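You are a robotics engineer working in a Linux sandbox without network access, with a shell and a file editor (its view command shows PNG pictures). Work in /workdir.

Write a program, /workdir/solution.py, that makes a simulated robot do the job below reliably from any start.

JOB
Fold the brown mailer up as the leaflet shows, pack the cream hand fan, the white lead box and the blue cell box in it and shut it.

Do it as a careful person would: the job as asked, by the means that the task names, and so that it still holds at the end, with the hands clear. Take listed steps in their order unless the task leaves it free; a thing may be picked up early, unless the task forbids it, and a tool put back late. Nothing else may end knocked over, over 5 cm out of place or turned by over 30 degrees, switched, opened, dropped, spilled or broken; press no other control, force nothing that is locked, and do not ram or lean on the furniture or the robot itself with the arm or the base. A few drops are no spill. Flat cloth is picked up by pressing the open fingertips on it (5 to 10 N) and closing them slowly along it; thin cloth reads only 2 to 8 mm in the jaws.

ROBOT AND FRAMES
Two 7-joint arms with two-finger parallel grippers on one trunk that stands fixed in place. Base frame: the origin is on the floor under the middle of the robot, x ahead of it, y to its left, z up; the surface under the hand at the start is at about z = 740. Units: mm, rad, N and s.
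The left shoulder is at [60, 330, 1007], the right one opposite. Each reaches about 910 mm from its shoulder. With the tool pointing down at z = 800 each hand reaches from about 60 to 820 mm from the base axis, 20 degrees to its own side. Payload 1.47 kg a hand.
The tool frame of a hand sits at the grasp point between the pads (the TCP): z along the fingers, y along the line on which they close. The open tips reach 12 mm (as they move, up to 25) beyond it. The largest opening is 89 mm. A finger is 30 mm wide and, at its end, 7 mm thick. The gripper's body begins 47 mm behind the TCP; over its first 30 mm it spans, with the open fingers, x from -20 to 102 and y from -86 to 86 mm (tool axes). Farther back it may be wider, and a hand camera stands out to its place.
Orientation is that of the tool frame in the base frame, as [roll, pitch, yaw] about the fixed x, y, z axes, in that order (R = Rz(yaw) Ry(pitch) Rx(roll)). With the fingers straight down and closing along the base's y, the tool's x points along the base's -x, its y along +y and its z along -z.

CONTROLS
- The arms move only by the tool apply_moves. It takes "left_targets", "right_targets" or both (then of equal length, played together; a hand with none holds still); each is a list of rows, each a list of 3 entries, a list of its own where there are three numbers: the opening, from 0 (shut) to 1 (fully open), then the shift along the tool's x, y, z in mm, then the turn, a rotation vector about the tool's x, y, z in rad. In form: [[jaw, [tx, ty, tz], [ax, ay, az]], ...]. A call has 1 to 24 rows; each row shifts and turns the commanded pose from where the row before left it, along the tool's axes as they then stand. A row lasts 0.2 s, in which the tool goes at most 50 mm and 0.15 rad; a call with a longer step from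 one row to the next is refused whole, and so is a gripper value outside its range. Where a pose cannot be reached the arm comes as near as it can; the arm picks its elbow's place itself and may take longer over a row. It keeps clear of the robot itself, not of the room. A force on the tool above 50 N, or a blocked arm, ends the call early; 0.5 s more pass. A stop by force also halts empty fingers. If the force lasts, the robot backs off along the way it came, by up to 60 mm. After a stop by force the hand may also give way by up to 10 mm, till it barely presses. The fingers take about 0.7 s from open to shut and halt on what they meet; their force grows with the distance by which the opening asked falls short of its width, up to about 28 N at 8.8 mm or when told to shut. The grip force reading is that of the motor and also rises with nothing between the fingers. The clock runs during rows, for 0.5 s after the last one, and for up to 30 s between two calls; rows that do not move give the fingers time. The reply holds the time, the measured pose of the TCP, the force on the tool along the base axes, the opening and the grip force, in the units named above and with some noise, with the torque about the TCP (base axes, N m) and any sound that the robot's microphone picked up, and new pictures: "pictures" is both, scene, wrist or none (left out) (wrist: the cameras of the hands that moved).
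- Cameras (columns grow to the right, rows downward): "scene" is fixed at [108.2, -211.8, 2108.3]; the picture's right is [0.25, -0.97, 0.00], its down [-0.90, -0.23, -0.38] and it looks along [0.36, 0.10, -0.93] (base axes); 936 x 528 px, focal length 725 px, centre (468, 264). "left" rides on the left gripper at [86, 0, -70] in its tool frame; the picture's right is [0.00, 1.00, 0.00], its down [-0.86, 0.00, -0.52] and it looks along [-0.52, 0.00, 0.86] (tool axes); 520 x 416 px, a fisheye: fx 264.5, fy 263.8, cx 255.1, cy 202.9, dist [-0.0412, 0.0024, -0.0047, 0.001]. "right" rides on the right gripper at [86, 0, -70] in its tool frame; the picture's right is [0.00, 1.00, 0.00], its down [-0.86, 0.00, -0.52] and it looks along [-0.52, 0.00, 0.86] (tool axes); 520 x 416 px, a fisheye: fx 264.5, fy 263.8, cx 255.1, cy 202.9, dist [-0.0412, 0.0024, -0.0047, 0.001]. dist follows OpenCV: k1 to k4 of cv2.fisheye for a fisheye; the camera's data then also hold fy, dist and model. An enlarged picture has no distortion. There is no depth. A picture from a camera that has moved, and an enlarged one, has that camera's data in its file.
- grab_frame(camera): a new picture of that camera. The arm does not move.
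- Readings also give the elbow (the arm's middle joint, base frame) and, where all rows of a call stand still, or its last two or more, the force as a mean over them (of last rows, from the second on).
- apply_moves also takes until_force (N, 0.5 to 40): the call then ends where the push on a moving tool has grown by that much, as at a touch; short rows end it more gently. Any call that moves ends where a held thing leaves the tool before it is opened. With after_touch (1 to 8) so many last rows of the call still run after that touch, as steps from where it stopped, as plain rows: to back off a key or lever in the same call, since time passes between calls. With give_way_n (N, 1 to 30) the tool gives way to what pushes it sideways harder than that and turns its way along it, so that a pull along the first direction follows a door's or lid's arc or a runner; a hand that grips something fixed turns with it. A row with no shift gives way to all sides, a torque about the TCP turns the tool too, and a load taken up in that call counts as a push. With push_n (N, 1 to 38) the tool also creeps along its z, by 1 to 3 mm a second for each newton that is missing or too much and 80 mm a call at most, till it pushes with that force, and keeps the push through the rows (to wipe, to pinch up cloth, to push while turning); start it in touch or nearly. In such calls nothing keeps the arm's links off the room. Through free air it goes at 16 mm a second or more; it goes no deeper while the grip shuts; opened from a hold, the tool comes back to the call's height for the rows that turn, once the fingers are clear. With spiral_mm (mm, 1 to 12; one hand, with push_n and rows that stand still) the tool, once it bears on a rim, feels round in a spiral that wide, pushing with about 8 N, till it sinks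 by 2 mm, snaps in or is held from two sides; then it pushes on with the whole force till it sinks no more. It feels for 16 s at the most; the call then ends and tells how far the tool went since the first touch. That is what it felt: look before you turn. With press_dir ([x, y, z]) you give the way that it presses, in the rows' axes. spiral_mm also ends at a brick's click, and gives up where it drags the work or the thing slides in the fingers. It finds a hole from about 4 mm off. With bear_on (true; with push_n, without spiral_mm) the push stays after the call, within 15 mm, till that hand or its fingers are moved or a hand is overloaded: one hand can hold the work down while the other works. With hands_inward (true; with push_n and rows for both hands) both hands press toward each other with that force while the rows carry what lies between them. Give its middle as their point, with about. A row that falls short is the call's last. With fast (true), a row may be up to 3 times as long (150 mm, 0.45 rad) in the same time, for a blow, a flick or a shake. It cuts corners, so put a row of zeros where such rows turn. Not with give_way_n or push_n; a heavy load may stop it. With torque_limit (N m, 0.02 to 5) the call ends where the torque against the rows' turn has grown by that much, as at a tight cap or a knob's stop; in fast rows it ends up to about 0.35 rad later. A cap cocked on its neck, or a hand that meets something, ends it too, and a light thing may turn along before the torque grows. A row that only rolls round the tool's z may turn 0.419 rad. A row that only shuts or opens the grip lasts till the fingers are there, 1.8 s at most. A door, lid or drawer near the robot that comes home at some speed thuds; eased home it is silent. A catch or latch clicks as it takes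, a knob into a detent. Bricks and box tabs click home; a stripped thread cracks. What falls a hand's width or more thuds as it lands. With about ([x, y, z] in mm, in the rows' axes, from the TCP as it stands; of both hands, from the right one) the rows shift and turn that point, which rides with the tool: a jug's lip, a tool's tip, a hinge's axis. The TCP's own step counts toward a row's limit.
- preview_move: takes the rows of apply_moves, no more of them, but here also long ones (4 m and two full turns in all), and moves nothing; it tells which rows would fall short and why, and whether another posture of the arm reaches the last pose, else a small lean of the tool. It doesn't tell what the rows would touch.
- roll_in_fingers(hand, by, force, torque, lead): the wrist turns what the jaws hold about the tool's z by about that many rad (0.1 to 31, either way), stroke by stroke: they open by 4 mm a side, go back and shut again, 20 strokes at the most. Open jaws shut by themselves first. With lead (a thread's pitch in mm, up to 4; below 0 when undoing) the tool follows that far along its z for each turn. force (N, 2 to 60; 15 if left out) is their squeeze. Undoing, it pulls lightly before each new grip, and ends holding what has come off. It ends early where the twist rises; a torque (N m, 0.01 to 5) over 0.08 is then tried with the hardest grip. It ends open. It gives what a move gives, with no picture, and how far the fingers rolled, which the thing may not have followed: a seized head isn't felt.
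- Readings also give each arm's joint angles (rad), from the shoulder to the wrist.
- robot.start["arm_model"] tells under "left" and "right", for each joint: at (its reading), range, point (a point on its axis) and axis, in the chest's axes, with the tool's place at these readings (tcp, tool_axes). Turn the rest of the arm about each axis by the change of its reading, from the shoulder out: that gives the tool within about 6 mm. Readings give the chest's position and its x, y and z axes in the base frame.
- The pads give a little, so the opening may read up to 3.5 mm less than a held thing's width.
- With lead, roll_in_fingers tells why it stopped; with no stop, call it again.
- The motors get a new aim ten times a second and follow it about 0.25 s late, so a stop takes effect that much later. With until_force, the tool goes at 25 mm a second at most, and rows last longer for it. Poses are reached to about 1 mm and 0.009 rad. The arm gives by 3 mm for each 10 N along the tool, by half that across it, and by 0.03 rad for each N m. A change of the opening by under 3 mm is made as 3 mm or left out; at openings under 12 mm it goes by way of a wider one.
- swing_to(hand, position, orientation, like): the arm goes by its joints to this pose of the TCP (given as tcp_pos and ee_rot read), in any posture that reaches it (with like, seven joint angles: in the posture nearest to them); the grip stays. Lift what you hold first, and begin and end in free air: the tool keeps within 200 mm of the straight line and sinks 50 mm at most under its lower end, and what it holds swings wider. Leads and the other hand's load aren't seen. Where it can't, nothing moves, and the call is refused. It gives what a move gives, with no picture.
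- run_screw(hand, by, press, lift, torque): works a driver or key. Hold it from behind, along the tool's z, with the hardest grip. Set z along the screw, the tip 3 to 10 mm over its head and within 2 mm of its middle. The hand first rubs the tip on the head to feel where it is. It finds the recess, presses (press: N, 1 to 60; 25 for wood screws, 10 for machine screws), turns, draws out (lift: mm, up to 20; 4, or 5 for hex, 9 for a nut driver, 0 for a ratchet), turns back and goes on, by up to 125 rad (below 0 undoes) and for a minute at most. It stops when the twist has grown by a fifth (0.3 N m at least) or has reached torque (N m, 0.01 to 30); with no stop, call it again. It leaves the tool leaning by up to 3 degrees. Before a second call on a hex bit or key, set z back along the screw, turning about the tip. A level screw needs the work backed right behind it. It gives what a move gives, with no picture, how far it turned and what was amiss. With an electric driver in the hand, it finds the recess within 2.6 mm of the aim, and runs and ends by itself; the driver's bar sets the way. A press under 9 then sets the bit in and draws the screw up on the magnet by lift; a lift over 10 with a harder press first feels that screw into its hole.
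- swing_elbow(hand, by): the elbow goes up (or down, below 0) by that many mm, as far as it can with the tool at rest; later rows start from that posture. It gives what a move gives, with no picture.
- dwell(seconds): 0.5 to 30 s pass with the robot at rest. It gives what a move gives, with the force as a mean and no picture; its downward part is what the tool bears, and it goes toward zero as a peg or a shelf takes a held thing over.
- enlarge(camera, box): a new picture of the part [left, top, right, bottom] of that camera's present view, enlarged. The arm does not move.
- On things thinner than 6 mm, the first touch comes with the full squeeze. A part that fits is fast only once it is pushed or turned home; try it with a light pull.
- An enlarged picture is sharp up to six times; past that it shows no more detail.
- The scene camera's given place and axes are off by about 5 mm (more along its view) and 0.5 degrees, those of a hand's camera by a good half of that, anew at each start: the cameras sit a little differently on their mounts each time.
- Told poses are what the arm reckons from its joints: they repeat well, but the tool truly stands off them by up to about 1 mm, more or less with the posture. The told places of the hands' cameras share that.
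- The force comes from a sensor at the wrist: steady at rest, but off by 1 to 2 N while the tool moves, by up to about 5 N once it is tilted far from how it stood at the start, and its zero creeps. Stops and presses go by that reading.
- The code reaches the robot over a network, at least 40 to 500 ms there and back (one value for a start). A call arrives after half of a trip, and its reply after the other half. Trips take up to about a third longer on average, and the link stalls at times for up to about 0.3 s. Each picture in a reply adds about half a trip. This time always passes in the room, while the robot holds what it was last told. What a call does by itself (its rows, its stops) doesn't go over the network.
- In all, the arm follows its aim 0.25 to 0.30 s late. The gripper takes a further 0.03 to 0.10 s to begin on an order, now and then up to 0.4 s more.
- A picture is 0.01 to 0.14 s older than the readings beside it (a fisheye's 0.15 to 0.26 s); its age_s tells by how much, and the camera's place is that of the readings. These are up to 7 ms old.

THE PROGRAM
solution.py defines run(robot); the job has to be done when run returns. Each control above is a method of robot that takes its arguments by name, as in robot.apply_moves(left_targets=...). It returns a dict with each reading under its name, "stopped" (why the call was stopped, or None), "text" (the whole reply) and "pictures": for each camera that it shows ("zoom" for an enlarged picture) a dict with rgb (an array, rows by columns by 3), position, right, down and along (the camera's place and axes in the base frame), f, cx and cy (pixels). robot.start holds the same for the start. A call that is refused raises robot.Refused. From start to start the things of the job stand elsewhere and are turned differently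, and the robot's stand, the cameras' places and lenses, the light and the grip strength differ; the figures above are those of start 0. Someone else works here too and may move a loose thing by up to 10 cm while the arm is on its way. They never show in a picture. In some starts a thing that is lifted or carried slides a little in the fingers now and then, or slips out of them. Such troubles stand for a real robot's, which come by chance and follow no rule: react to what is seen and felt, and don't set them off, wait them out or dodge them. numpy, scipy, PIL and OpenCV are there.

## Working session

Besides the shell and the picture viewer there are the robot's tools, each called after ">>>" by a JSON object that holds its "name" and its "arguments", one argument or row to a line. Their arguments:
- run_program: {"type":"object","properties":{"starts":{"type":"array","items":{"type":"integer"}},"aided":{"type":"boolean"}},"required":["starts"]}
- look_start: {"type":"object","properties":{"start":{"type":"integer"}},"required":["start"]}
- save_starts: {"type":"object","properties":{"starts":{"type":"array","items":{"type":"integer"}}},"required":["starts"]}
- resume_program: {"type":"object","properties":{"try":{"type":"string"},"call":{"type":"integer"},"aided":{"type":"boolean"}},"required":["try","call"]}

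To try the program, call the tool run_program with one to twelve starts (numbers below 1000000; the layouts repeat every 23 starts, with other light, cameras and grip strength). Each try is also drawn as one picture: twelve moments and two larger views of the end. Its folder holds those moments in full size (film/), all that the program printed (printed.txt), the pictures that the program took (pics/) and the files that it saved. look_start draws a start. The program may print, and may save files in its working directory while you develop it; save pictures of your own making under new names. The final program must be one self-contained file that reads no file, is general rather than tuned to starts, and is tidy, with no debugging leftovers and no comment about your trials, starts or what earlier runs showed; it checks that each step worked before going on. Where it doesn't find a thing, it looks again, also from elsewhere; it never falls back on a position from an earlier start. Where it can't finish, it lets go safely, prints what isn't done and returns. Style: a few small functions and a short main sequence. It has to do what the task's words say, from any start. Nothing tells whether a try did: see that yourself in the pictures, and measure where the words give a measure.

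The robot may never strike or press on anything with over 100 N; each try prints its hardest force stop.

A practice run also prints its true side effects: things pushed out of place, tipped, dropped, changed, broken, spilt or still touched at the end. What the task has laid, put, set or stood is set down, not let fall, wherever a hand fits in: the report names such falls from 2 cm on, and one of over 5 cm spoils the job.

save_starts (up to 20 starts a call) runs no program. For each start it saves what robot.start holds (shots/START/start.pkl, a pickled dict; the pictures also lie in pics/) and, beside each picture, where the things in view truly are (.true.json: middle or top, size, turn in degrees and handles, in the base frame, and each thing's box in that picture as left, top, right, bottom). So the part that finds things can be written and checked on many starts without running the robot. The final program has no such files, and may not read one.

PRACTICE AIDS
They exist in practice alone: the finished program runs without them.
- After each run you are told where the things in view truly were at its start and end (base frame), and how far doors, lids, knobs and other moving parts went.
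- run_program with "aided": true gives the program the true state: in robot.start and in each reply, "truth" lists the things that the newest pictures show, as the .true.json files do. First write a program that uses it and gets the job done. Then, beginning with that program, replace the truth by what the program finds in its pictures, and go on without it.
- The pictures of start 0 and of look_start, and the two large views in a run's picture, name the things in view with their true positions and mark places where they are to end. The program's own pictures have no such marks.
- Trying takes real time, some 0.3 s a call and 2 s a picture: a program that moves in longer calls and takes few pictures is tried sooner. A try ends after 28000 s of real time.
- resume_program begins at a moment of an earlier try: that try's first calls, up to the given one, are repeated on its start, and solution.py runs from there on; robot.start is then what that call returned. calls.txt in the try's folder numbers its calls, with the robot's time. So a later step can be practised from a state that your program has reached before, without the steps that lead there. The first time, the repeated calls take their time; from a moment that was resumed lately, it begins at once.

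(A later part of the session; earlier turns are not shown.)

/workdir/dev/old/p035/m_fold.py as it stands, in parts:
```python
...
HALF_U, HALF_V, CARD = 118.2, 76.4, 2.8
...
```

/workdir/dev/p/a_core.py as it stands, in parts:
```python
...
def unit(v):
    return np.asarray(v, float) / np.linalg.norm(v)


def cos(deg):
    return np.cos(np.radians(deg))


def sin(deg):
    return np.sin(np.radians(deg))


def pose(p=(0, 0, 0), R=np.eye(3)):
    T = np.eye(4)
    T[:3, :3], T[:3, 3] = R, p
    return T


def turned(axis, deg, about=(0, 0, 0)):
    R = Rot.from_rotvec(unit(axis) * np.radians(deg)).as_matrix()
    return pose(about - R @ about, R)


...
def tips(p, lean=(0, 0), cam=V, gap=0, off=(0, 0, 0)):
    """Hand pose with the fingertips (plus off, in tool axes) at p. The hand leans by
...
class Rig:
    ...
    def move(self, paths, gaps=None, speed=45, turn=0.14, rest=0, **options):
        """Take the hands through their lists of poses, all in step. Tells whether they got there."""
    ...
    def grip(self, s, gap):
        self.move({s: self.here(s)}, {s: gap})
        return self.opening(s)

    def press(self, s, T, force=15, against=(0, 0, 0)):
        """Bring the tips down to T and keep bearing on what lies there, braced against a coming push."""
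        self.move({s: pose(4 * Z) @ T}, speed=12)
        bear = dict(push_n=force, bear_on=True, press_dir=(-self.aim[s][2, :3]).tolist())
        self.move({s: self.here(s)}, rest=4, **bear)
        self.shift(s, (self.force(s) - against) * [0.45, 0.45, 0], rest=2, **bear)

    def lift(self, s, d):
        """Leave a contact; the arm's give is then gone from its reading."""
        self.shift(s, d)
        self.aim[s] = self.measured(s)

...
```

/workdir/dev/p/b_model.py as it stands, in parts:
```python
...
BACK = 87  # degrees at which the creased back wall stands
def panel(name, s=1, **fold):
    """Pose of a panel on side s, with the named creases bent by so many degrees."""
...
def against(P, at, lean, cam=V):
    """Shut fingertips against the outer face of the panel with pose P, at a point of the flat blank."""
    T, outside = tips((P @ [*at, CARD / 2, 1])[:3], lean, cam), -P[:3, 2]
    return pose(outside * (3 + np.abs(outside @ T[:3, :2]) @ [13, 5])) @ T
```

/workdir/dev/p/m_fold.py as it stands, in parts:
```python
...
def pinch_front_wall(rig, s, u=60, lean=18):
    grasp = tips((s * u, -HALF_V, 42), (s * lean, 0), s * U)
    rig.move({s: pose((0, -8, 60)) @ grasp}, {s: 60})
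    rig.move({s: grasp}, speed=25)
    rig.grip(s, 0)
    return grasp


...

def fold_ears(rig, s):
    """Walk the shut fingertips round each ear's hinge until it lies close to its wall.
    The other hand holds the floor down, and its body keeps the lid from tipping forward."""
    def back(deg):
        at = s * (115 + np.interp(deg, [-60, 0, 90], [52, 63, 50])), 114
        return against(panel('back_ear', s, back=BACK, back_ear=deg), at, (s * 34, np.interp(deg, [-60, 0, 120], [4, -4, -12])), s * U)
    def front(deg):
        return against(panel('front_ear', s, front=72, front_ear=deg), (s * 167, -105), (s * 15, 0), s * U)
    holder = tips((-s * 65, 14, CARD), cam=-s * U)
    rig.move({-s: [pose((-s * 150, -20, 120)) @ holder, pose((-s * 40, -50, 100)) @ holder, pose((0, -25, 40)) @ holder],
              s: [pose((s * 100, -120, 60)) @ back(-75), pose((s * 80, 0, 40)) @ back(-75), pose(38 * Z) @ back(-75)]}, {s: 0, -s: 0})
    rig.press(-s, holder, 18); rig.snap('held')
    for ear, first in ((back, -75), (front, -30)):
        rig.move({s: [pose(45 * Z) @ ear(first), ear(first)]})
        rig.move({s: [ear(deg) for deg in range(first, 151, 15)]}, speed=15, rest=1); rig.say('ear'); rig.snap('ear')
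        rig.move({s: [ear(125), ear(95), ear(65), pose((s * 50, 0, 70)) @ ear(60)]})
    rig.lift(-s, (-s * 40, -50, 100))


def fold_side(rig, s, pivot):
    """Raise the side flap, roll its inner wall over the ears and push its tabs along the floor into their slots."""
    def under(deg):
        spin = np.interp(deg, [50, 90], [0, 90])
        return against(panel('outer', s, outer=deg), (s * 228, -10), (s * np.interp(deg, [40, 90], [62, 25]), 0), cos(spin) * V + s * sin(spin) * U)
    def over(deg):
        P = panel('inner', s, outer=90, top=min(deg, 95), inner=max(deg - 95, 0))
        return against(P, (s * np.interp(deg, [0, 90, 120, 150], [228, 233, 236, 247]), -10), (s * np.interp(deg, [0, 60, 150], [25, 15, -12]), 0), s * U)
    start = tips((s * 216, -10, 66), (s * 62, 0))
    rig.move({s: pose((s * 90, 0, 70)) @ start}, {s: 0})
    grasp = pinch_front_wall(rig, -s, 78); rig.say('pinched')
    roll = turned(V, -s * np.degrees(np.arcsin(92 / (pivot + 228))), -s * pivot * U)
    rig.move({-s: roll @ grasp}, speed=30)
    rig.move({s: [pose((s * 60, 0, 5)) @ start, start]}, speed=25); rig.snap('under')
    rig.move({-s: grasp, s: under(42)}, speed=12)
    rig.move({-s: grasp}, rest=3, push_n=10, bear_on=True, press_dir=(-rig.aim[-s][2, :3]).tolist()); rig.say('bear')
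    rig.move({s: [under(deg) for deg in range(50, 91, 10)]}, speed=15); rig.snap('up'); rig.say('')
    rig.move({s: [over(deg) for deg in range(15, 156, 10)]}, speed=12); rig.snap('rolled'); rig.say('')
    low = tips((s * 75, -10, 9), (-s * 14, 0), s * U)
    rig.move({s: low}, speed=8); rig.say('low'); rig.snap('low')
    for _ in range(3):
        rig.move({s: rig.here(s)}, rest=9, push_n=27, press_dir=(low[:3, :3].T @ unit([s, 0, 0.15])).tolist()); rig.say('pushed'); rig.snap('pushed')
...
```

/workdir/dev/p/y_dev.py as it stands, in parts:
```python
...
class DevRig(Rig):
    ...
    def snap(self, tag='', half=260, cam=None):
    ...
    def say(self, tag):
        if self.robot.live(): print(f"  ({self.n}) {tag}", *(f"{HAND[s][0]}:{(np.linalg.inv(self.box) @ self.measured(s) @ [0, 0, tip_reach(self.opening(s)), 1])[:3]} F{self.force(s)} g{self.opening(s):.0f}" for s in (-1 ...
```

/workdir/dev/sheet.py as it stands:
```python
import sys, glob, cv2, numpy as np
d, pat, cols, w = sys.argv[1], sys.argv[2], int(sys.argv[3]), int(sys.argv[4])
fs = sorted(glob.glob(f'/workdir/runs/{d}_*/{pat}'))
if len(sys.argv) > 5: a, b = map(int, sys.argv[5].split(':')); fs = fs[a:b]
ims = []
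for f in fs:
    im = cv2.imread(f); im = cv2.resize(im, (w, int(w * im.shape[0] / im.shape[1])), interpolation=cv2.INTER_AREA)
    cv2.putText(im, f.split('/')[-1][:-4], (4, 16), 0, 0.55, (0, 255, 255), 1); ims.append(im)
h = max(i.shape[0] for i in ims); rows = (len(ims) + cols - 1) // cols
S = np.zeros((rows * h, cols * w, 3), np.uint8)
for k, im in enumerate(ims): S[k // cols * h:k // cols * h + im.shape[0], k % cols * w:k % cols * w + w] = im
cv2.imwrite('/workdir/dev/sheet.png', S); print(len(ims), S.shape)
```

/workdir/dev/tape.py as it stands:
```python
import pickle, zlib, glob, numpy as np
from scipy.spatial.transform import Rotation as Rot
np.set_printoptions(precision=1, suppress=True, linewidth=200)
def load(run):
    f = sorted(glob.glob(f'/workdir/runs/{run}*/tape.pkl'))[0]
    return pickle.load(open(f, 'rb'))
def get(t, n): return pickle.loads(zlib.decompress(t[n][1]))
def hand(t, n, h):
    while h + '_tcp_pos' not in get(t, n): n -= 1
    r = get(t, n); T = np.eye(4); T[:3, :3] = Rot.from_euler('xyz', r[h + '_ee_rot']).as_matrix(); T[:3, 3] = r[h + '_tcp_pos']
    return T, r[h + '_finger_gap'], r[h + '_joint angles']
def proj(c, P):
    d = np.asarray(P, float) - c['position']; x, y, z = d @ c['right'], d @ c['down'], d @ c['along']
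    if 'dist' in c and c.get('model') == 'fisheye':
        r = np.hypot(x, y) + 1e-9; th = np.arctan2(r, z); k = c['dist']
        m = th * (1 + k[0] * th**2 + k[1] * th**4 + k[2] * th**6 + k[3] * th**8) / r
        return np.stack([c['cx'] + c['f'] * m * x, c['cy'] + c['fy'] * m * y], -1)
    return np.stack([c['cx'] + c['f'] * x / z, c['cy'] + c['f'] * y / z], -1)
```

>>> {"name": "resume_program", "arguments": {
  "try": "036_start5",
  "call": 118,
  "aided": true
}}

```text
start 5: the program ran to its end; ended at 243 s after 45 calls; force stops 0; side effects: none; picture: runs/037_start5/film.png
truly, at the start (base frame, mm): brown mailer middle [514.0, 52.0, 741.0], turned -69.0 degrees; cream hand fan middle [646.0, 377.0, 761.0], turned -78.0 degrees; brown mailer inside top [518.0, 54.0, 743.0], turned -69.0 degrees; white lead box middle [451.0, -251.0, 750.0], turned 117.0 degrees; blue cell box middle [658.0, -346.0, 751.0], turned -169.0 degrees; brown mailer left wall top middle [445.0, 229.0, 741.0], turned to 0.0 degrees (shut 90.0, open 0.0); brown mailer left outer wall middle [458.0, 194.0, 741.0], turned to 0.0 degrees (shut 90.0, open 0.0); brown mailer left inner wall middle [432.0, 263.0, 741.0], turned to 0.0 degrees (shut 90.0, open 0.0); brown mailer left front ear middle [358.0, 152.0, 741.0], turned to -0.0 degrees (shut 90.0, open 0.0); brown mailer right front ear middle [467.0, -127.0, 741.0], turned to -0.0 degrees (shut 90.0, open 0.0); brown mailer left back ear middle [561.0, 232.0, 741.0], turned to 0.0 degrees (shut 90.0, open 0.0); brown mailer right wall top middle [583.0, -125.0, 741.0], turned to 0.0 degrees (shut 90.0, open 0.0); brown mailer right inner wall middle [596.0, -159.0, 741.0], turned to 0.0 degrees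 (shut 90.0, open 0.0); brown mailer right outer wall middle [569.0, -90.0, 741.0], turned to 0.0 degrees (shut 90.0, open 0.0); brown mailer front wall middle [411.0, 12.0, 741.0], turned to 0.0 degrees (shut 90.0, open 0.0); brown mailer back wall middle [617.0, 92.0, 741.0], turned to -0.0 degrees (shut 90.0, open 0.0)
truly, at the end (base frame, mm): brown mailer middle [456.0, -15.0, 741.0], turned -90.0 degrees; cream hand fan middle [646.0, 400.0, 761.0], turned -78.0 degrees; brown mailer inside top [460.0, -15.0, 743.0], turned -90.0 degrees; white lead box middle [451.0, -340.0, 750.0], turned 117.0 degrees; blue cell box middle [658.0, -346.0, 751.0], turned -169.0 degrees; brown mailer left lid wing middle [539.0, 117.0, 887.0], turned to 1.2 degrees (shut 90.0, open 0.0); brown mailer right wall top middle [455.0, -130.0, 810.0], turned to 85.3 degrees (shut 90.0, open 0.0); brown mailer right front ear middle [413.0, -130.0, 775.0], turned to 89.6 degrees (shut 90.0, open 0.0); brown mailer right inner wall middle [455.0, -127.0, 777.0], turned to 94.1 degrees (shut 90.0, open 0.0); brown mailer right outer wall middle [455.0, -134.0, 776.0], turned to 89.6 degrees (shut 90.0, open 0.0); brown mailer front wall middle [379.0, -14.0, 775.0], turned to 89.5 degrees (shut 90.0, open 0.0); brown mailer left front ear middle [414.0, 111.0, 775.0], turned to 72.1 degrees (shut 90.0, open 0.0); brown mailer left inner wall middle [458.0, 205.0, 763.0], turned to -1.2 degrees (shut 90.0, open 0.0); brown mailer left back ear middle [503.0, 114.0, 775.0], turned to 65.6 degrees (shut 90.0, open 0.0); brown mailer right lid wing middle [533.0, -148.0, 887.0], turned to 8.5 degrees (shut 90.0, open 0.0); brown mailer left wall top middle [458.0, 174.0, 744.0], turned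 to 33.5 degrees (shut 90.0, open 0.0)
truly, parts that move: brown mailer left wall top turns from 90 (shut) to 0 (open) degrees: 0 at the start, 0 to 44.6 on the way, 33.5 at the end; brown mailer left outer wall turns from 90 (shut) to 0 (open) degrees: 0 at the start, -3.1 to 10.4 on the way, -1.9 at the end; brown mailer left inner wall turns from 90 (shut) to 0 (open) degrees: 0 at the start, -1.2 to 14.5 on the way, -1.2 at the end; brown mailer left front ear turns from 90 (shut) to 0 (open) degrees: -0 at the start, -21.4 to 138.4 on the way, 72.1 at the end; brown mailer right front ear turns from 90 (shut) to 0 (open) degrees: -0 at the start, -21.4 to 151.3 on the way, 89.6 at the end; brown mailer left back ear turns from 90 (shut) to 0 (open) degrees: 0 at the start, -73.2 to 129.3 on the way, 65.6 at the end; brown mailer right wall top turns from 90 (shut) to 0 (open) degrees: 0 at the start, 0 to 97.9 on the way, 85.3 at the end; brown mailer right inner wall turns from 90 (shut) to 0 (open) degrees: 0 at the start, 0 to 108.5 on the way, 94.1 at the end
5 lfe=70 low=1 lwt=1 rbe=90 rfe=90 riw=106 row=90 rwt=74
[128] let go t=198 d=(1,2,0) 0deg t0 fw=89 lbe=65 lfe=70 low=1 lwt=1 rbe=90 rfe=90 riw=101 rlw=8 row=90 rwt=79
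   SOUND 129 heard: click, click
  (129) seated l:[-75.8 -74.1  41.2] F[ 2.5  0.4 10.8] g3 r:[129.3  -7.5  71.7] F[-0.3 -0.2  0.6] g0
[130] seated t=200 d=(1,2,0) 0deg t0 fw=90 lbe=65 lfe=70 low=1 lwt=1 rbe=90 rfe=90 riw=94 rlw=8 row=90 rwt=86
[134] side t=204 d=(0,2,0) 0deg t0 fw=90 lbe=65 lfe=70 llw=1 rbe=90 rfe=90 riw=94 rlw=8 row=90 rwt=86
  (138) pinched l:[-306.3   -9.6  136.5] F[ 0.8 -1.   0.5] g0 r:[ 78.1 -75.7  40.2] F[-0.  -0.1  0.7] g3
[141] under t=214 d=(6,2,32) 0deg t15 fw=90 lbe=65 lfe=70 liw=1 lwt=1 rbe=90 rfe=90 riw=94 row=90 rwt=85
  (143) bear l:[-205.8   -9.6   69.4] F[-1.8 -0.1 -1.9] g0 r:[ 77.4 -73.4  44. ] F[ 3.1 -2.4 10.9] g3
[145] up t=220 d=(-4,5,10) -1deg t5 fw=89 lbe=66 lfe=71 llw=1 lwt=45 rfe=90 riw=94 row=90 rwt=85
  (145)  l:[-133.6   -9.7  111.8] F[ 0.2  0.5 -0.2] g0 r:[ 76.5 -72.7  43. ] F[-0.6  1.   9.7] g3
[147] rolled t=224 d=(-4,5,10) -1deg t4 bw=88 fw=89 lbe=66 lfe=71 lwt=45 rbe=90 rfe=90 riw=94 row=90 rwt=85
  (147)  l:[-76.3 -11.1  25.9] F[ 0.1 -0.  -0.1] g0 r:[ 76.6 -72.8  42.9] F[0.1 0.7 9.4] g3
  (148) low l:[-76.  -10.7   9.9] F[0.3 0.4 1. ] g0 r:[ 75.7 -73.5  40.2] F[-3.2 -0.2  8.1] g3
[149] low t=226 d=(-2,4,3) 0deg t1 bw=88 fw=89 lbe=66 lfe=71 lwt=45 rbe=90 rfe=90 riw=94 row=90 rwt=85
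  (150) pushed l:[-134.7  -10.5   18.8] F[ 0.1 -0.  -0.1] g0 r:[ 76.  -73.3  40.1] F[-1.7 -0.6 10.7] g3
[151] pushed t=228 d=(-2,4,2) 0deg t1 fw=89 lbe=66 lfe=58 lwt=45 rbe=90 rfe=90 riw=94 row=90 rwt=85
  (152) pushed l:[-195.1  -10.2   27.7] F[ 0.2 -0.  -0.1] g0 r:[ 76.1 -73.2  40. ] F[-1.6 -0.4  9.9] g3
[153] pushed t=231 d=(-2,4,2) 0deg t1 fw=89 lbe=66 lfe=55 lwt=45 rbe=90 rfe=90 riw=94 row=90 rwt=85
  (154) pushed l:[-253.5  -10.    36.8] F[-0.1  0.4  0.1] g0 r:[ 76.  -73.2  39.9] F[-1.7  0.1  9.5] g3
[155] pushed t=234 d=(-1,4,2) 0deg t1 fw=89 lbe=66 lfe=55 liw=-1 low=-3 lwt=31 rbe=90 rfe=90 riw=94 row=90 rwt=85
[157] let go t=237 d=(-1,4,1) 0deg t0 fw=90 lbe=66 lfe=72 llw=1 low=-2 lwt=33 rbe=90 rfe=90 riw=94 row=90 rwt=85
  (158) seated l:[-113.6  -10.7   59.5] F[ 0.3 -0.1  0.2] g0 r:[ 76.1 -73.   39.7] F[-1.9 -0.4 10.2] g3
[159] seated t=239 d=(-1,4,1) 0deg t0 fw=90 lbe=66 lfe=72 liw=-1 llw=1 low=-2 lwt=33 rfe=90 riw=94 row=90 rwt=85
[163] side t=243 d=(-1,4,0) 0deg t0 fw=90 lbe=66 lfe=72 liw=-1 llw=1 lwt=34 rfe=90 riw=94 rlw=8 row=90 rwt=85
STUCK liw=-1.2
```

```bash
cd /workdir; W=230 dev/pr 037 | head -30; python3 dev/sheet.py 037 'pics/*zoom*.png' 3 600 5:11
```

```text
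[118] rolled t=185 d=(-2,2,0) 0deg t0 bw=86 fw=90 lbe=65 lfe=70 rbe=90 rfe=90 riw=56 row=89 rwt=98
 (118) l:[-77 -75 41] F[-2 -2 12] g3 r:[75 -10 27] F[-2 0 2] g0
 (119) low l:[-77 -75 41] F[0 -1 10] g3 r:[74 -10 10 ] F[-1 -0 1] g0
[120] low t=187 d=(-2,2,0) 0deg t0 bw=86 fw=90 lbe=65 lfe=70 rbe=90 rfe=90 riw=63 row=89 rwt=98
 (121) pushed l:[-68 -74 41] F[14 1 9] g3 r:[105 -11 17] F[-13 -3 1] g0
[122] pushed t=190 d=(9,1,1) -1deg t0 bw=86 fw=89 lbe=65 lfe=70 rbe=90 rfe=90 riw=108 row=90 rwt=72
 (123) pushed l:[-63 -73 41] F[22 3 10 ] g3 r:[111 -12 21 ] F[-26 -5 -0] g0
[124] pushed t=193 d=(16,1,2) -2deg t1 bw=86 fw=89 lbe=65 lfe=70 rbe=90 rfe=90 riw=107 row=90 rwt=73
 (125) pushed l:[-63 -73 41] F[23 3 9] g3 r:[112 -12 21] F[-26 -5 0] g0
[126] pushed t=195 d=(17,1,3) -2deg t1 bw=86 fw=89 lbe=65 lfe=70 rbe=90 rfe=90 riw=106 row=90 rwt=74
[128] let go t=198 d=(1,2,0) 0deg t0 fw=89 lbe=65 lfe=70 rbe=90 rfe=90 riw=101 rlw=8 row=90 rwt=79
 SOUND 129 heard: click, click
 (129) seated l:[-75 -74 41] F[2 0 10] g3 r:[129 -7 71] F[-0 -0 0] g0
[130] seated t=200 d=(1,2,0) 0deg t0 fw=90 lbe=65 lfe=70 rbe=90 rfe=90 riw=94 rlw=8 row=90 rwt=86
[134] side t=204 d=(0,2,0) 0deg t0 fw=90 lbe=65 lfe=70 rbe=90 rfe=90 riw=94 rlw=8 row=90 rwt=86
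 (138) pinched l:[-306 -9 136] F[0 -1 0] g0 r:[78 -75 40] F[-0 -0 0] g3
[141] under t=214 d=(6,2,32) 0deg t15 fw=90 lbe=65 lfe=70 rbe=90 rfe=90 riw=94 row=90 rwt=85
 (143) bear l:[-205 -9 69] F[-1 -0 -1] g0 r:[77 -73 44 ] F[3 -2 10] g3
[145] up t=220 d=(-4,5,10) -1deg t5 fw=89 lbe=66 lfe=71 lwt=45 rfe=90 riw=94 row=90 rwt=85
 (145) l:[-133 -9 111] F[0 0 -0] g0 r:[76 -72 43 ] F[-0 1 9] g3
[147] rolled t=224 d=(-4,5,10) -1deg t4 bw=88 fw=89 lbe=66 lfe=71 lwt=45 rbe=90 rfe=90 riw=94 row=90 rwt=85
 (147) l:[-76 -11 25] F[0 -0 -0] g0 r:[76 -72 42] F[0 0 9] g3
 (148) low l:[-76 -10 9] F[0 0 1 ] g0 r:[75 -73 40] F[-3 -0 8] g3
[149] low t=226 d=(-2,4,3) 0deg t1 bw=88 fw=89 lbe=66 lfe=71 lwt=45 rbe=90 rfe=90 riw=94 row=90 rwt=85
 (150) pushed l:[-134 -10 18] F[0 -0 -0] g0 r:[76 -73 40] F[-1 -0 10] g3
[151] pushed t=228 d=(-2,4,2) 0deg t1 fw=89 lbe=66 lfe=58 lwt=45 rbe=90 rfe=90 riw=94 row=90 rwt=85
 (152) pushed l:[-195 -10 27] F[0 -0 -0] g0 r:[76 -73 40 ] F[-1 -0 9] g3
[153] pushed t=231 d=(-2,4,2) 0deg t1 fw=89 lbe=66 lfe=55 lwt=45 rbe=90 rfe=90 riw=94 row=90 rwt=85
 (154) pushed l:[-253 -10 36] F[-0 0 0] g0 r:[76 -73 39] F[-1 0 9] g3
[155] pushed t=234 d=(-1,4,2) 0deg t1 fw=89 lbe=66 lfe=55 low=-3 lwt=31 rbe=90 rfe=90 riw=94 row=90 rwt=85
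6 (676, 1800, 3)
```

View /workdir/dev/sheet.png

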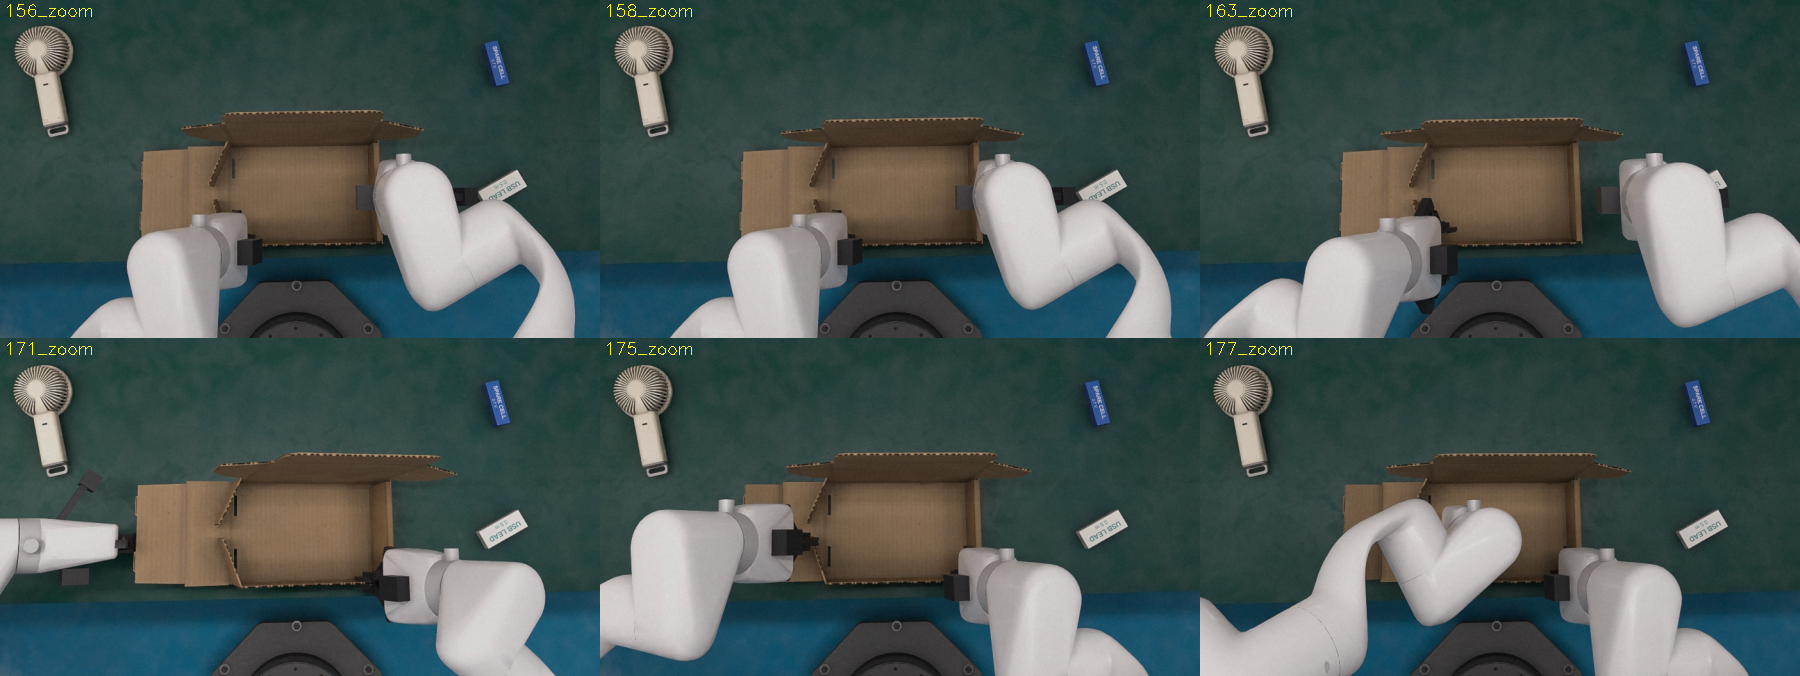

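```bash
cd /workdir; python3 - <<'E'
p='dev/p/m_fold.py'; s=open(p).read()
a=s.index("def fold_ears"); 
new='''def fold_ears(rig, s):
    """Walk the shut fingertips round each ear's hinge until it lies close to its wall.
    The other hand holds the floor down, and its body keeps the lid from tipping forward."""
    def back(deg):
        at = s * (115 + np.interp(deg, [-60, 0, 90], [52, 63, 50])), 114
        return against(panel('back_ear', s, back=BACK, back_ear=deg), at, (s * 34, np.interp(deg, [-60, 0, 120, 165], [4, -4, -14, -26])), s * U)
    def front(deg):
        return against(panel('front_ear', s, front=72, front_ear=deg), (s * 167, -105), (s * 15, 0), s * U)
    holder = tips((-s * 65, 14, CARD), cam=-s * U)
    rig.move({-s: [pose((-s * 150, -20, 120)) @ holder, pose((-s * 40, -50, 100)) @ holder, pose((0, -25, 40)) @ holder],
              s: [pose((s * 100, -120, 60)) @ back(-75), pose((s * 80, 30, 40)) @ back(-75)]}, {s: 0, -s: 0}); rig.snap('before')
    rig.press(-s, holder, 18); rig.snap('held')
    rig.move({s: pose((0, 30, 40)) @ back(-75)}); rig.say('near')
    for ear, first in ((back, -75), (front, -30)):
        rig.move({s: [pose(45 * Z) @ ear(first), ear(first)]}); rig.say('down')
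        rig.move({s: [ear(deg) for deg in range(first, 166, 15)]}, speed=15, rest=1); rig.say('ear'); rig.snap('ear')
        rig.move({s: [ear(135), ear(105), ear(70), pose((s * 50, 0, 70)) @ ear(60)]})
    rig.lift(-s, (-s * 40, -50, 100)); rig.snap('lifted')


def fold_side(rig, s, pivot):
    """Raise the side flap, roll its inner wall over the ears and push its tabs along the floor into their slots."""
    def under(deg):
        spin = np.interp(deg, [50, 90], [0, 90])
        return against(panel('outer', s, outer=deg), (s * 228, -10), (s * np.interp(deg, [40, 90], [62, 25]), 0), cos(spin) * V + s * sin(spin) * U)
    def over(deg):
        P = panel('inner', s, outer=90, top=min(deg, 95), inner=max(deg - 95, 0))
        return against(P, (s * np.interp(deg, [0, 90, 120, 150], [228, 233, 236, 247]), -10), (s * np.interp(deg, [0, 60, 150], [25, 15, -12]), 0), s * U)
    start = tips((s * 216, -10, 66), (s * 62, 0))
    rig.move({s: pose((s * 90, 0, 70)) @ start}, {s: 0})
    grasp = pinch_front_wall(rig, -s, 38, 25); rig.say('pinched')
    roll = turned(V, -s * np.degrees(np.arcsin(92 / (pivot + 228))), -s * pivot * U)
    rig.move({-s: roll @ grasp}, speed=30)
    rig.move({s: [pose((s * 60, 0, 5)) @ start, start]}, speed=25); rig.snap('under')
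    rig.move({-s: grasp, s: under(42)}, speed=12)
    rig.move({-s: grasp}, rest=3, push_n=15, bear_on=True, press_dir=(-rig.aim[-s][2, :3]).tolist()); rig.say('bear'); rig.snap('bear')
    rig.move({s: [under(deg) for deg in range(50, 91, 10)]}, speed=15); rig.snap('up'); rig.say('')
    low = tips((s * 75, -10, 9), (-s * 14, 0), s * U)
    rig.move({s: [over(deg) for deg in range(15, 156, 10)] + [low]}, speed=12); rig.snap('rolled'); rig.say('')
    rig.move({s: low}, rest=14, push_n=21, press_dir=(low[:3, :3].T @ unit([s, 0, 0.15])).tolist()); rig.say('pushed'); rig.snap('pushed')
    rig.lift(s, -s * 40 * U)
    seat = tips((s * 114, -10, 72), cam=s * U)
    rig.move({s: [pose((-s * 30, 0, 15)) @ seat, pose(10 * Z) @ seat]}, speed=25); rig.snap('let go')
    rig.move({s: pose(-12 * Z) @ seat}, speed=3, until_force=15); rig.say('seated'); rig.snap('seated')
    rig.move({s: pose((s * 60, 0, 70)) @ seat})
    rig.grip(-s, 50); rig.lift(-s, 90 * Z)

'''
open(p,'w').write(s[:a]+new)
E
dev/rp 036 76; python3 dev/mock.py 5 2>&1 | tail -30
```

```text
REPLAY = ('036_start5', 76)
5 [514.0, 52.0] -69.0 346s 240 calls {'fold_tuck:365 r J5': 3, 'fold_tuck:366 r J5': 9}
```

>>> {"name": "resume_program", "arguments": {
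  "try": "036_start5",
  "call": 76,
  "aided": true
}}

```text
start 5: the program ran to its end; ended at 172 s after 35 calls; force stops 1, the hardest at 50 N; side effects: none; picture: runs/038_start5/film.png
truly, at the start (base frame, mm): brown mailer middle [514.0, 52.0, 741.0], turned -69.0 degrees; cream hand fan middle [646.0, 377.0, 761.0], turned -78.0 degrees; brown mailer inside top [518.0, 54.0, 743.0], turned -69.0 degrees; white lead box middle [451.0, -251.0, 750.0], turned 117.0 degrees; blue cell box middle [658.0, -346.0, 751.0], turned -169.0 degrees; brown mailer left wall top middle [445.0, 229.0, 741.0], turned to 0.0 degrees (shut 90.0, open 0.0); brown mailer left outer wall middle [458.0, 194.0, 741.0], turned to 0.0 degrees (shut 90.0, open 0.0); brown mailer left inner wall middle [432.0, 263.0, 741.0], turned to 0.0 degrees (shut 90.0, open 0.0); brown mailer left front ear middle [358.0, 152.0, 741.0], turned to -0.0 degrees (shut 90.0, open 0.0); brown mailer right front ear middle [467.0, -127.0, 741.0], turned to -0.0 degrees (shut 90.0, open 0.0); brown mailer left back ear middle [561.0, 232.0, 741.0], turned to 0.0 degrees (shut 90.0, open 0.0); brown mailer right wall top middle [583.0, -125.0, 741.0], turned to 0.0 degrees (shut 90.0, open 0.0); brown mailer right inner wall middle [596.0, -159.0, 741.0], turned to 0.0 degrees (shut 90.0, open 0.0); brown mailer right outer wall middle [569.0, -90.0, 741.0], turned to 0.0 degrees (shut 90.0, open 0.0); brown mailer front wall middle [411.0, 12.0, 741.0], turned to 0.0 degrees (shut 90.0, open 0.0); brown mailer back wall middle [617.0, 92.0, 741.0], turned to -0.0 degrees (shut 90.0, open 0.0)
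truly, at the end (base frame, mm): brown mailer middle [491.0, -4.0, 741.0], turned -106.0 degrees; cream hand fan middle [646.0, 400.0, 761.0], turned -78.0 degrees; brown mailer inside top [495.0, -5.0, 743.0], turned -106.0 degrees; white lead box middle [451.0, -340.0, 750.0], turned 117.0 degrees; blue cell box middle [658.0, -346.0, 751.0], turned -169.0 degrees; brown mailer right front ear middle [409.0, -104.0, 782.0], turned to 83.8 degrees (shut 90.0, open 0.0); brown mailer left front ear middle [450.0, 163.0, 773.0], turned to 1.4 degrees (shut 90.0, open 0.0); brown mailer right back ear middle [504.0, -133.0, 779.0], turned to 80.0 degrees (shut 90.0, open 0.0); brown mailer right outer wall middle [450.0, -151.0, 742.0], turned to 0.0 degrees (shut 90.0, open 0.0); brown mailer right lid wing middle [546.0, -157.0, 886.0], turned to 8.6 degrees (shut 90.0, open 0.0); brown mailer front wall middle [409.0, 19.0, 774.0], turned to 74.5 degrees (shut 90.0, open 0.0); brown mailer right wall top middle [440.0, -187.0, 742.0], turned to 0.1 degrees (shut 90.0, open 0.0); brown mailer right inner wall middle [430.0, -222.0, 742.0], turned to 0.0 degrees (shut 90.0, open 0.0); brown mailer lid middle [585.0, -30.0, 883.0], turned to 0.0 degrees (shut 90.0, open 0.0); brown mailer back wall middle [570.0, -26.0, 775.0], turned to 81.4 degrees (shut 90.0, open 0.0); brown mailer left wall top middle [542.0, 179.0, 742.0], turned to 0.8 degrees (shut 90.0, open 0.0)
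truly, parts that move: brown mailer left wall top turns from 90 (shut) to 0 (open) degrees: 0 at the start, 0 to 2.1 on the way, 0.8 at the end; brown mailer left outer wall turns from 90 (shut) to 0 (open) degrees: 0 at the start, -0.1 to 4.8 on the way, 0 at the end; brown mailer left inner wall turns from 90 (shut) to 0 (open) degrees: 0 at the start, 0 to 1.8 on the way, 1 at the end; brown mailer left front ear turns from 90 (shut) to 0 (open) degrees: -0 at the start, -21.4 to 1.5 on the way, 1.4 at the end; brown mailer right front ear turns from 90 (shut) to 0 (open) degrees: -0 at the start, -21.4 to 163 on the way, 83.8 at the end; brown mailer left back ear turns from 90 (shut) to 0 (open) degrees: 0 at the start, -73.2 to 155.6 on the way, 80.6 at the end; brown mailer right wall top turns from 90 (shut) to 0 (open) degrees: 0 at the start, 0 to 0.2 on the way, 0.1 at the end; brown mailer right inner wall turns from 90 (shut) to 0 (open) degrees: 0 at the start, 0 to 0.1 on the way, 0 at the end
[76] back t=114 d=(-0,-2,0) -0deg t0 lbe=-38 lfe=-4 liw=1 llw=1 lwt=1 rbe=-38 rlw=9
[78] before t=119 d=(0,0,0) -0deg t0 bw=97 fw=68 lbe=-38 lfe=-4 liw=1 llw=1 lwt=1 rbe=-38 rlw=9
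[82] held t=123 d=(0,1,0) -0deg t0 bw=92 fw=68 lbe=-38 lfe=-4 liw=1 llw=1 lwt=1 rbe=-38 rlw=9
  (83) near l:[-64.9  13.9   2.7] F[-0.6 -3.  18.4] g0 r:[115.7 162.1  76.8] F[-0.1  0.8  0.5] g0
  (84) down l:[-64.8  13.9   2.7] F[-0.4 -3.  18.3] g0 r:[114.4 131.2  36.2] F[-0.3  0.2  0.4] g0
  (85) ear l:[-66.2  14.9   2.6] F[-2.8 -1.  17.8] g0 r:[69.6 57.4 39.8] F[-0.  -0.4  0.1] g0
[86] ear t=130 d=(-1,3,0) 1deg t0 bw=83 fw=68 lbe=-37 lfe=-4 lwt=1 rbe=155 rlw=9
  (88) down l:[-66.1  15.    2.6] F[-2.5 -0.8 17.6] g0 r:[ 153.8 -120.6   18.5] F[-0.3  0.1  0.5] g0
  (89) ear l:[-66.1  15.    2.6] F[-2.5 -0.9 17.7] g0 r:[ 67.6 -62.8  36.4] F[-0.3  0.6  1.1] g0
[90] ear t=140 d=(-1,3,0) 1deg t0 bw=83 fw=64 lbe=-37 lfe=-4 lwt=1 rbe=80 rfe=163
[93] lifted t=143 d=(-1,3,0) 1deg t0 fw=63 lfe=-4 llw=1 lwt=1 rbe=80 rfe=84 rlw=9
[95] before t=146 d=(-1,3,0) 1deg t0 bw=83 fw=63 lbe=-37 llw=1 rbe=80 rfe=84 rlw=9
[99] held t=152 d=(-2,3,0) 1deg t0 bw=83 fw=63 lbe=-37 llw=1 rbe=80 rfe=84 rlw=9
  (100) near l:[-114.3  161.7   77.3] F[ 0.9 -0.6  0.2] g0 r:[63.8 14.1  2.4] F[ 0.7 -2.2 18.8] g0
  (101) down l:[-114.2  131.7   37.5] F[ 0.5 -0.7  0.5] g0 r:[63.8 14.2  2.4] F[ 0.3 -1.4 16.4] g0
  (102) ear l:[-69.5  57.5  40.9] F[ 0.4 -1.2  0.8] g0 r:[63.8 14.2  2.4] F[ 0.9 -2.1 18.8] g0
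[103] ear t=159 d=(-2,4,0) 1deg t0 bw=80 fw=63 lbe=156 llw=2 lwt=1 rbe=80 rfe=84
SHORT 163.8 stopped in row 5 (left hand): the force on the tool passed its limit at 50 N (the readings are from after the stop); the commanded pose is now the measured one
  (105) down l:[-153.  -118.7   46.7] F[ 0.2 -0.6  0.1] g0 r:[63.3 15.2  2.8] F[-0.1 -0.5  1.3] g0
  (106) ear l:[-67.1 -63.5  36.9] F[ 0.3 -0.5  0.2] g0 r:[63.5 15.2  2.8] F[ 0.5 -0.3  2.5] g0
[107] ear t=169 d=(10,35,0) -14deg t0 bw=81 fw=74 lfe=2 rbe=80 rfe=84 rlw=9
[110] lifted t=172 d=(9,40,0) -17deg t0 bw=81 fw=74 lfe=1 lwt=1 rbe=80 rfe=84 rlw=9
[111] ears t=172 d=(9,40,0) -17deg t0 bw=81 fw=74 lfe=1 lwt=1 rbe=80 rfe=84 rlw=9
STUCK lfe=1.4
```

```bash
cd /workdir; python3 - <<'E'
p='dev/p/m_fold.py'; s=open(p).read()
s=s.replace("front=72, front_ear=deg","front=68, front_ear=deg")
s=s.replace("""    for ear, first in ((back, -75), (front, -30)):
        rig.move({s: [pose(45 * Z) @ ear(first), ear(first)]}); rig.say('down')
""","""    for ear, first in ((back, -75), (front, -45)):
        rig.move({s: pose(-ear(first)[2, 3] * Z + 105 * Z) @ ear(first)}, rest=1)
        rig.move({s: ear(first)}, speed=25); rig.say('down')
""")
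s=s.replace("""    rig.move({s: pose((0, -8, 60)) @ grasp}, {s: 60})
    rig.move({s: grasp}, speed=25)
""","""    rig.move({s: pose((0, -14, 60)) @ grasp}, {s: 70}, rest=1)
    rig.move({s: [pose(-10 * V) @ grasp, grasp]}, speed=25)
""")
open(p,'w').write(s)
E
dev/rp 036 76; python3 dev/mock.py 5 2>&1 | tail -30
```

```text
REPLAY = ('036_start5', 76)
5 [514.0, 52.0] -69.0 353s 244 calls {'fold_tuck:366 r J5': 3, 'fold_tuck:367 r J5': 9}
```

>>> {"name": "resume_program", "arguments": {
  "try": "036_start5",
  "call": 76,
  "aided": true
}}

```text
start 5: the program ran to its end; ended at 213 s after 64 calls; force stops 0; side effects: none; picture: runs/039_start5/film.png
truly, at the start (base frame, mm): brown mailer middle [514.0, 52.0, 741.0], turned -69.0 degrees; cream hand fan middle [646.0, 377.0, 761.0], turned -78.0 degrees; brown mailer inside top [518.0, 54.0, 743.0], turned -69.0 degrees; white lead box middle [451.0, -251.0, 750.0], turned 117.0 degrees; blue cell box middle [658.0, -346.0, 751.0], turned -169.0 degrees; brown mailer left wall top middle [445.0, 229.0, 741.0], turned to 0.0 degrees (shut 90.0, open 0.0); brown mailer left outer wall middle [458.0, 194.0, 741.0], turned to 0.0 degrees (shut 90.0, open 0.0); brown mailer left inner wall middle [432.0, 263.0, 741.0], turned to 0.0 degrees (shut 90.0, open 0.0); brown mailer left front ear middle [358.0, 152.0, 741.0], turned to -0.0 degrees (shut 90.0, open 0.0); brown mailer right front ear middle [467.0, -127.0, 741.0], turned to -0.0 degrees (shut 90.0, open 0.0); brown mailer left back ear middle [561.0, 232.0, 741.0], turned to 0.0 degrees (shut 90.0, open 0.0); brown mailer right wall top middle [583.0, -125.0, 741.0], turned to 0.0 degrees (shut 90.0, open 0.0); brown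 mailer right inner wall middle [596.0, -159.0, 741.0], turned to 0.0 degrees (shut 90.0, open 0.0); brown mailer right outer wall middle [569.0, -90.0, 741.0], turned to 0.0 degrees (shut 90.0, open 0.0); brown mailer front wall middle [411.0, 12.0, 741.0], turned to 0.0 degrees (shut 90.0, open 0.0); brown mailer back wall middle [617.0, 92.0, 741.0], turned to -0.0 degrees (shut 90.0, open 0.0)
truly, at the end (base frame, mm): brown mailer middle [456.0, 0.0, 741.0], turned -90.0 degrees; cream hand fan middle [646.0, 400.0, 761.0], turned -78.0 degrees; brown mailer inside top [460.0, 0.0, 743.0], turned -90.0 degrees; white lead box middle [451.0, -340.0, 750.0], turned 117.0 degrees; blue cell box middle [658.0, -346.0, 751.0], turned -169.0 degrees; brown mailer right inner wall middle [457.0, -159.0, 819.0], turned to 37.7 degrees (shut 90.0, open 0.0); brown mailer right lid wing middle [541.0, -132.0, 887.0], turned to 8.2 degrees (shut 90.0, open 0.0); brown mailer right wall top middle [457.0, -174.0, 786.0], turned to 42.2 degrees (shut 90.0, open 0.0); brown mailer front wall middle [370.0, -1.0, 774.0], turned to 74.9 degrees (shut 90.0, open 0.0); brown mailer left front ear middle [404.0, 117.0, 782.0], turned to 85.1 degrees (shut 90.0, open 0.0); brown mailer right front ear middle [405.0, -118.0, 782.0], turned to 85.2 degrees (shut 90.0, open 0.0); brown mailer right outer wall middle [457.0, -146.0, 762.0], turned to 37.1 degrees (shut 90.0, open 0.0); brown mailer right back ear middle [501.0, -120.0, 777.0], turned to 80.9 degrees (shut 90.0, open 0.0); brown mailer lid middle [543.0, 0.0, 884.0], turned to -0.2 degrees (shut 90.0, open 0.0); brown mailer left back ear middle [500.0, 121.0, 777.0], turned to 80.5 degrees (shut 90.0, open 0.0);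 brown mailer left lid wing middle [542.0, 133.0, 886.0], turned to 1.3 degrees (shut 90.0, open 0.0)
truly, parts that move: brown mailer left wall top turns from 90 (shut) to 0 (open) degrees: 0 at the start, 0 to 1.8 on the way, 1 at the end; brown mailer left outer wall turns from 90 (shut) to 0 (open) degrees: 0 at the start, 0 to 6.6 on the way, 0.3 at the end; brown mailer left inner wall turns from 90 (shut) to 0 (open) degrees: 0 at the start, 0 to 1.5 on the way, 1.5 at the end; brown mailer left front ear turns from 90 (shut) to 0 (open) degrees: -0 at the start, -4 to 165.1 on the way, 85.1 at the end; brown mailer right front ear turns from 90 (shut) to 0 (open) degrees: -0 at the start, -5.9 to 165 on the way, 85.2 at the end; brown mailer left back ear turns from 90 (shut) to 0 (open) degrees: 0 at the start, -37.5 to 155.6 on the way, 80.5 at the end; brown mailer right wall top turns from 90 (shut) to 0 (open) degrees: 0 at the start, 0 to 98.3 on the way, 42.2 at the end; brown mailer right inner wall turns from 90 (shut) to 0 (open) degrees: 0 at the start, 0 to 95.1 on the way, 37.7 at the end
=(-1,3,0) -0deg t0 fw=62 lfe=-4 llw=1 lwt=1 rbe=81 rfe=85 rlw=8
[97] before t=148 d=(-1,3,0) -0deg t0 bw=83 fw=62 lbe=-37 llw=1 rbe=81 rfe=85 rlw=8
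[101] held t=153 d=(-2,3,0) 1deg t0 bw=83 fw=62 lbe=-37 llw=1 rbe=81 rfe=85 rlw=8
  (102) near l:[-116.   162.    75.3] F[ 0.4 -0.8  0.4] g0 r:[64.9 14.4  2.4] F[ 0.3 -0.9 17.7] g0
  (104) down l:[-115.   131.3   35.4] F[ 0.9 -1.   0.1] g0 r:[64.9 14.4  2.4] F[ 0.1 -0.9 18. ] g0
  (105) ear l:[-70.   58.1  39.7] F[ 0.3 -1.1  0.5] g0 r:[64.9 14.5  2.4] F[-0.1 -0.9 17.5] g0
[106] ear t=162 d=(-2,3,0) 1deg t0 bw=80 fw=62 lbe=156 llw=2 lwt=1 rbe=80 rfe=85
  (109) down l:[-142.5 -131.1   11.5] F[ 0.3 -0.5  0.3] g0 r:[64.9 14.5  2.4] F[-0.1 -0.8 17.4] g0
  (110) ear l:[-67.9 -66.1  37.2] F[0.3 0.2 0.6] g0 r:[64.9 14.5  2.4] F[-0.  -0.7 17.7] g0
[111] ear t=173 d=(-2,3,0) 1deg t0 bw=80 fw=64 lbe=81 lfe=165 lwt=1 rbe=80 rfe=85 rlw=8
[114] lifted t=176 d=(-2,3,0) -0deg t0 fw=63 lbe=81 lfe=85 liw=1 lwt=1 rbe=80 rfe=85 rlw=8
[115] ears t=176 d=(-2,3,0) -0deg t0 fw=63 lbe=81 lfe=85 liw=1 lwt=1 rbe=80 rfe=85 rlw=8
  (119) pinched l:[-39.1 -76.1  43.5] F[-0.4 -0.8  3.9] g3 r:[305.1  -9.6 136.6] F[-0.2  0.2  0.7] g0
[122] under t=189 d=(-4,-1,36) -0deg t13 bw=80 fw=82 lbe=80 lfe=85 low=6 lwt=2 rbe=80 rfe=85 riw=3 row=4 rwt=3
  (124) bear l:[-39.  -75.6  43.3] F[-2.2 -2.4 12.3] g3 r:[204.5 -10.6  68.7] F[ 0.3 -0.1 -0.3] g0
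[125] bear t=192 d=(0,0,1) -0deg t0 bw=81 fw=91 lbe=80 lfe=85 rbe=80 rfe=88 riw=5 rlw=8 row=40 rwt=6
[127] up t=196 d=(0,1,1) -0deg t0 bw=81 fw=91 lbe=80 lfe=85 rbe=89 rfe=90 riw=4 rlw=8 row=87 rwt=5
  (127)  l:[-38.9 -75.6  43.2] F[-3.1 -2.9 14.2] g3 r:[132.1 -10.  111.3] F[0.6 0.3 0.7] g0
[129] rolled t=200 d=(0,1,0) -0deg t0 bw=86 fw=91 lbe=80 lfe=85 rbe=90 rfe=90 riw=60 rlw=8 row=90 rwt=98
  (129)  l:[-38.6 -75.5  43. ] F[-3.2 -3.1 14.7] g3 r:[ 74.2 -10.6   9.7] F[-1.9 -0.6  2.2] g0
  (130) pushed l:[-28.8 -75.3  42.9] F[12.4  0.8 15.4] g3 r:[101.  -11.6  17.5] F[-14.6  -3.6   2.8] g0
[131] pushed t=204 d=(13,1,0) -2deg t0 bw=86 fw=90 lbe=80 lfe=85 rbe=90 rfe=90 riw=95 rlw=8 row=89 rwt=76
[134] let go t=207 d=(7,2,1) -1deg t0 fw=90 lbe=80 lfe=85 rbe=82 rfe=86 riw=47 rlw=8 row=39 rwt=51
  (135) seated l:[-33.3 -74.6  42.7] F[ 4.4 -0.9 15. ] g3 r:[114.5 -10.   60.1] F[-0.4 -0.1  0.6] g0
[136] seated t=209 d=(7,2,0) -1deg t0 bw=86 fw=90 lbe=80 lfe=85 rbe=82 rfe=86 riw=47 rlw=8 row=39 rwt=51
[140] side t=213 d=(6,2,0) -1deg t0 fw=75 lbe=80 lfe=85 llw=1 rbe=81 rfe=85 riw=38 rlw=8 row=37 rwt=42
STUCK riw=37.7
```

```bash
cd /workdir/dev; python3 -c "
from tape import *
t=load('037')
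r=get(t,129); print({k:(v if k not in ('text','truth','pictures') else '..') for k,v in r.items()})
"
cd /workdir; python3 - <<'E'
p='dev/p/m_fold.py'; s=open(p).read()
s=s.replace("rest=14, push_n=21,","rest=20, push_n=27,")
s=s.replace("range(first, 166, 15)]","[*range(first, last, 15), last]]")
s=s.replace("for ear, first in ((back, -75), (front, -45)):","for ear, first, last in ((back, -75, 166), (front, -45, 160)):")
open(p,'w').write(s)
E
dev/rp 039 129; sed -n 125,131p runs/039_start5/calls.txt
```

```text
{'stopped': "stopped in row 7 (right hand): the force on the tool changed by as much as was asked; the commanded pose now lies on the row's line, as far along as the tool got", 'text': '..', 'time': 199.7, 'left_tcp_pos': [375.8, 67.5, 804.7], 'left_ee_rot': [3.135, 0.315, 1.564], 'left_contact_force': [0.4, -2.5, 10.8], 'left_still pressing with': 10, 'left_wrist_torque': [0.37, -0.18, 0.02], 'left_finger_gap': 3.2, 'left_grasp_force': 24.9, 'left_joint angles': [-1.805, -0.056, 2.463, 2.578, 0.74, 0.421, 1.562], 'left_elbow': [105.1, 282.0, 1297.0], 'right_tcp_pos': [442.6, -144.7, 836.2], 'right_ee_rot': [3.137, -0.023, -1.579], 'right_contact_force': [-0.2, 0.3, 0.6], 'right_wrist_torque': [-0.04, -0.04, 0.02], 'right_finger_gap': 0.0, 'right_grasp_force': 22.7, 'right_joint angles': [0.417, 0.07, 0.04, 2.37, -0.033, 0.717, 2.063], 'right_elbow': [126.0, -299.1, 1296.0], "right joints allow a turn about the tool's z of": [0.873, -5.061], 'chest position': [-0.1, -0.2, 1007.2], 'chest axes': [[1.0, 0.0, 0.0001], [0.0, 1.0, 0.0001], [-0.0001, -0.0001, 1.0]], 'heard': 'click, click', 'stopped in row 7 (right hand)': "the force on the tool changed by as much as was asked; the commanded pose now lies on the row's line, as far along as the tool got", 'truth': '..',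 'pictures': '..'}
REPLAY = ('039_start5', 129)
125 192.1 s enlarge
126 196.0 s apply_moves
127 196.1 s enlarge
128 200.3 s apply_moves
129 200.4 s enlarge
130 204.1 s apply_moves
131 204.2 s enlarge
```

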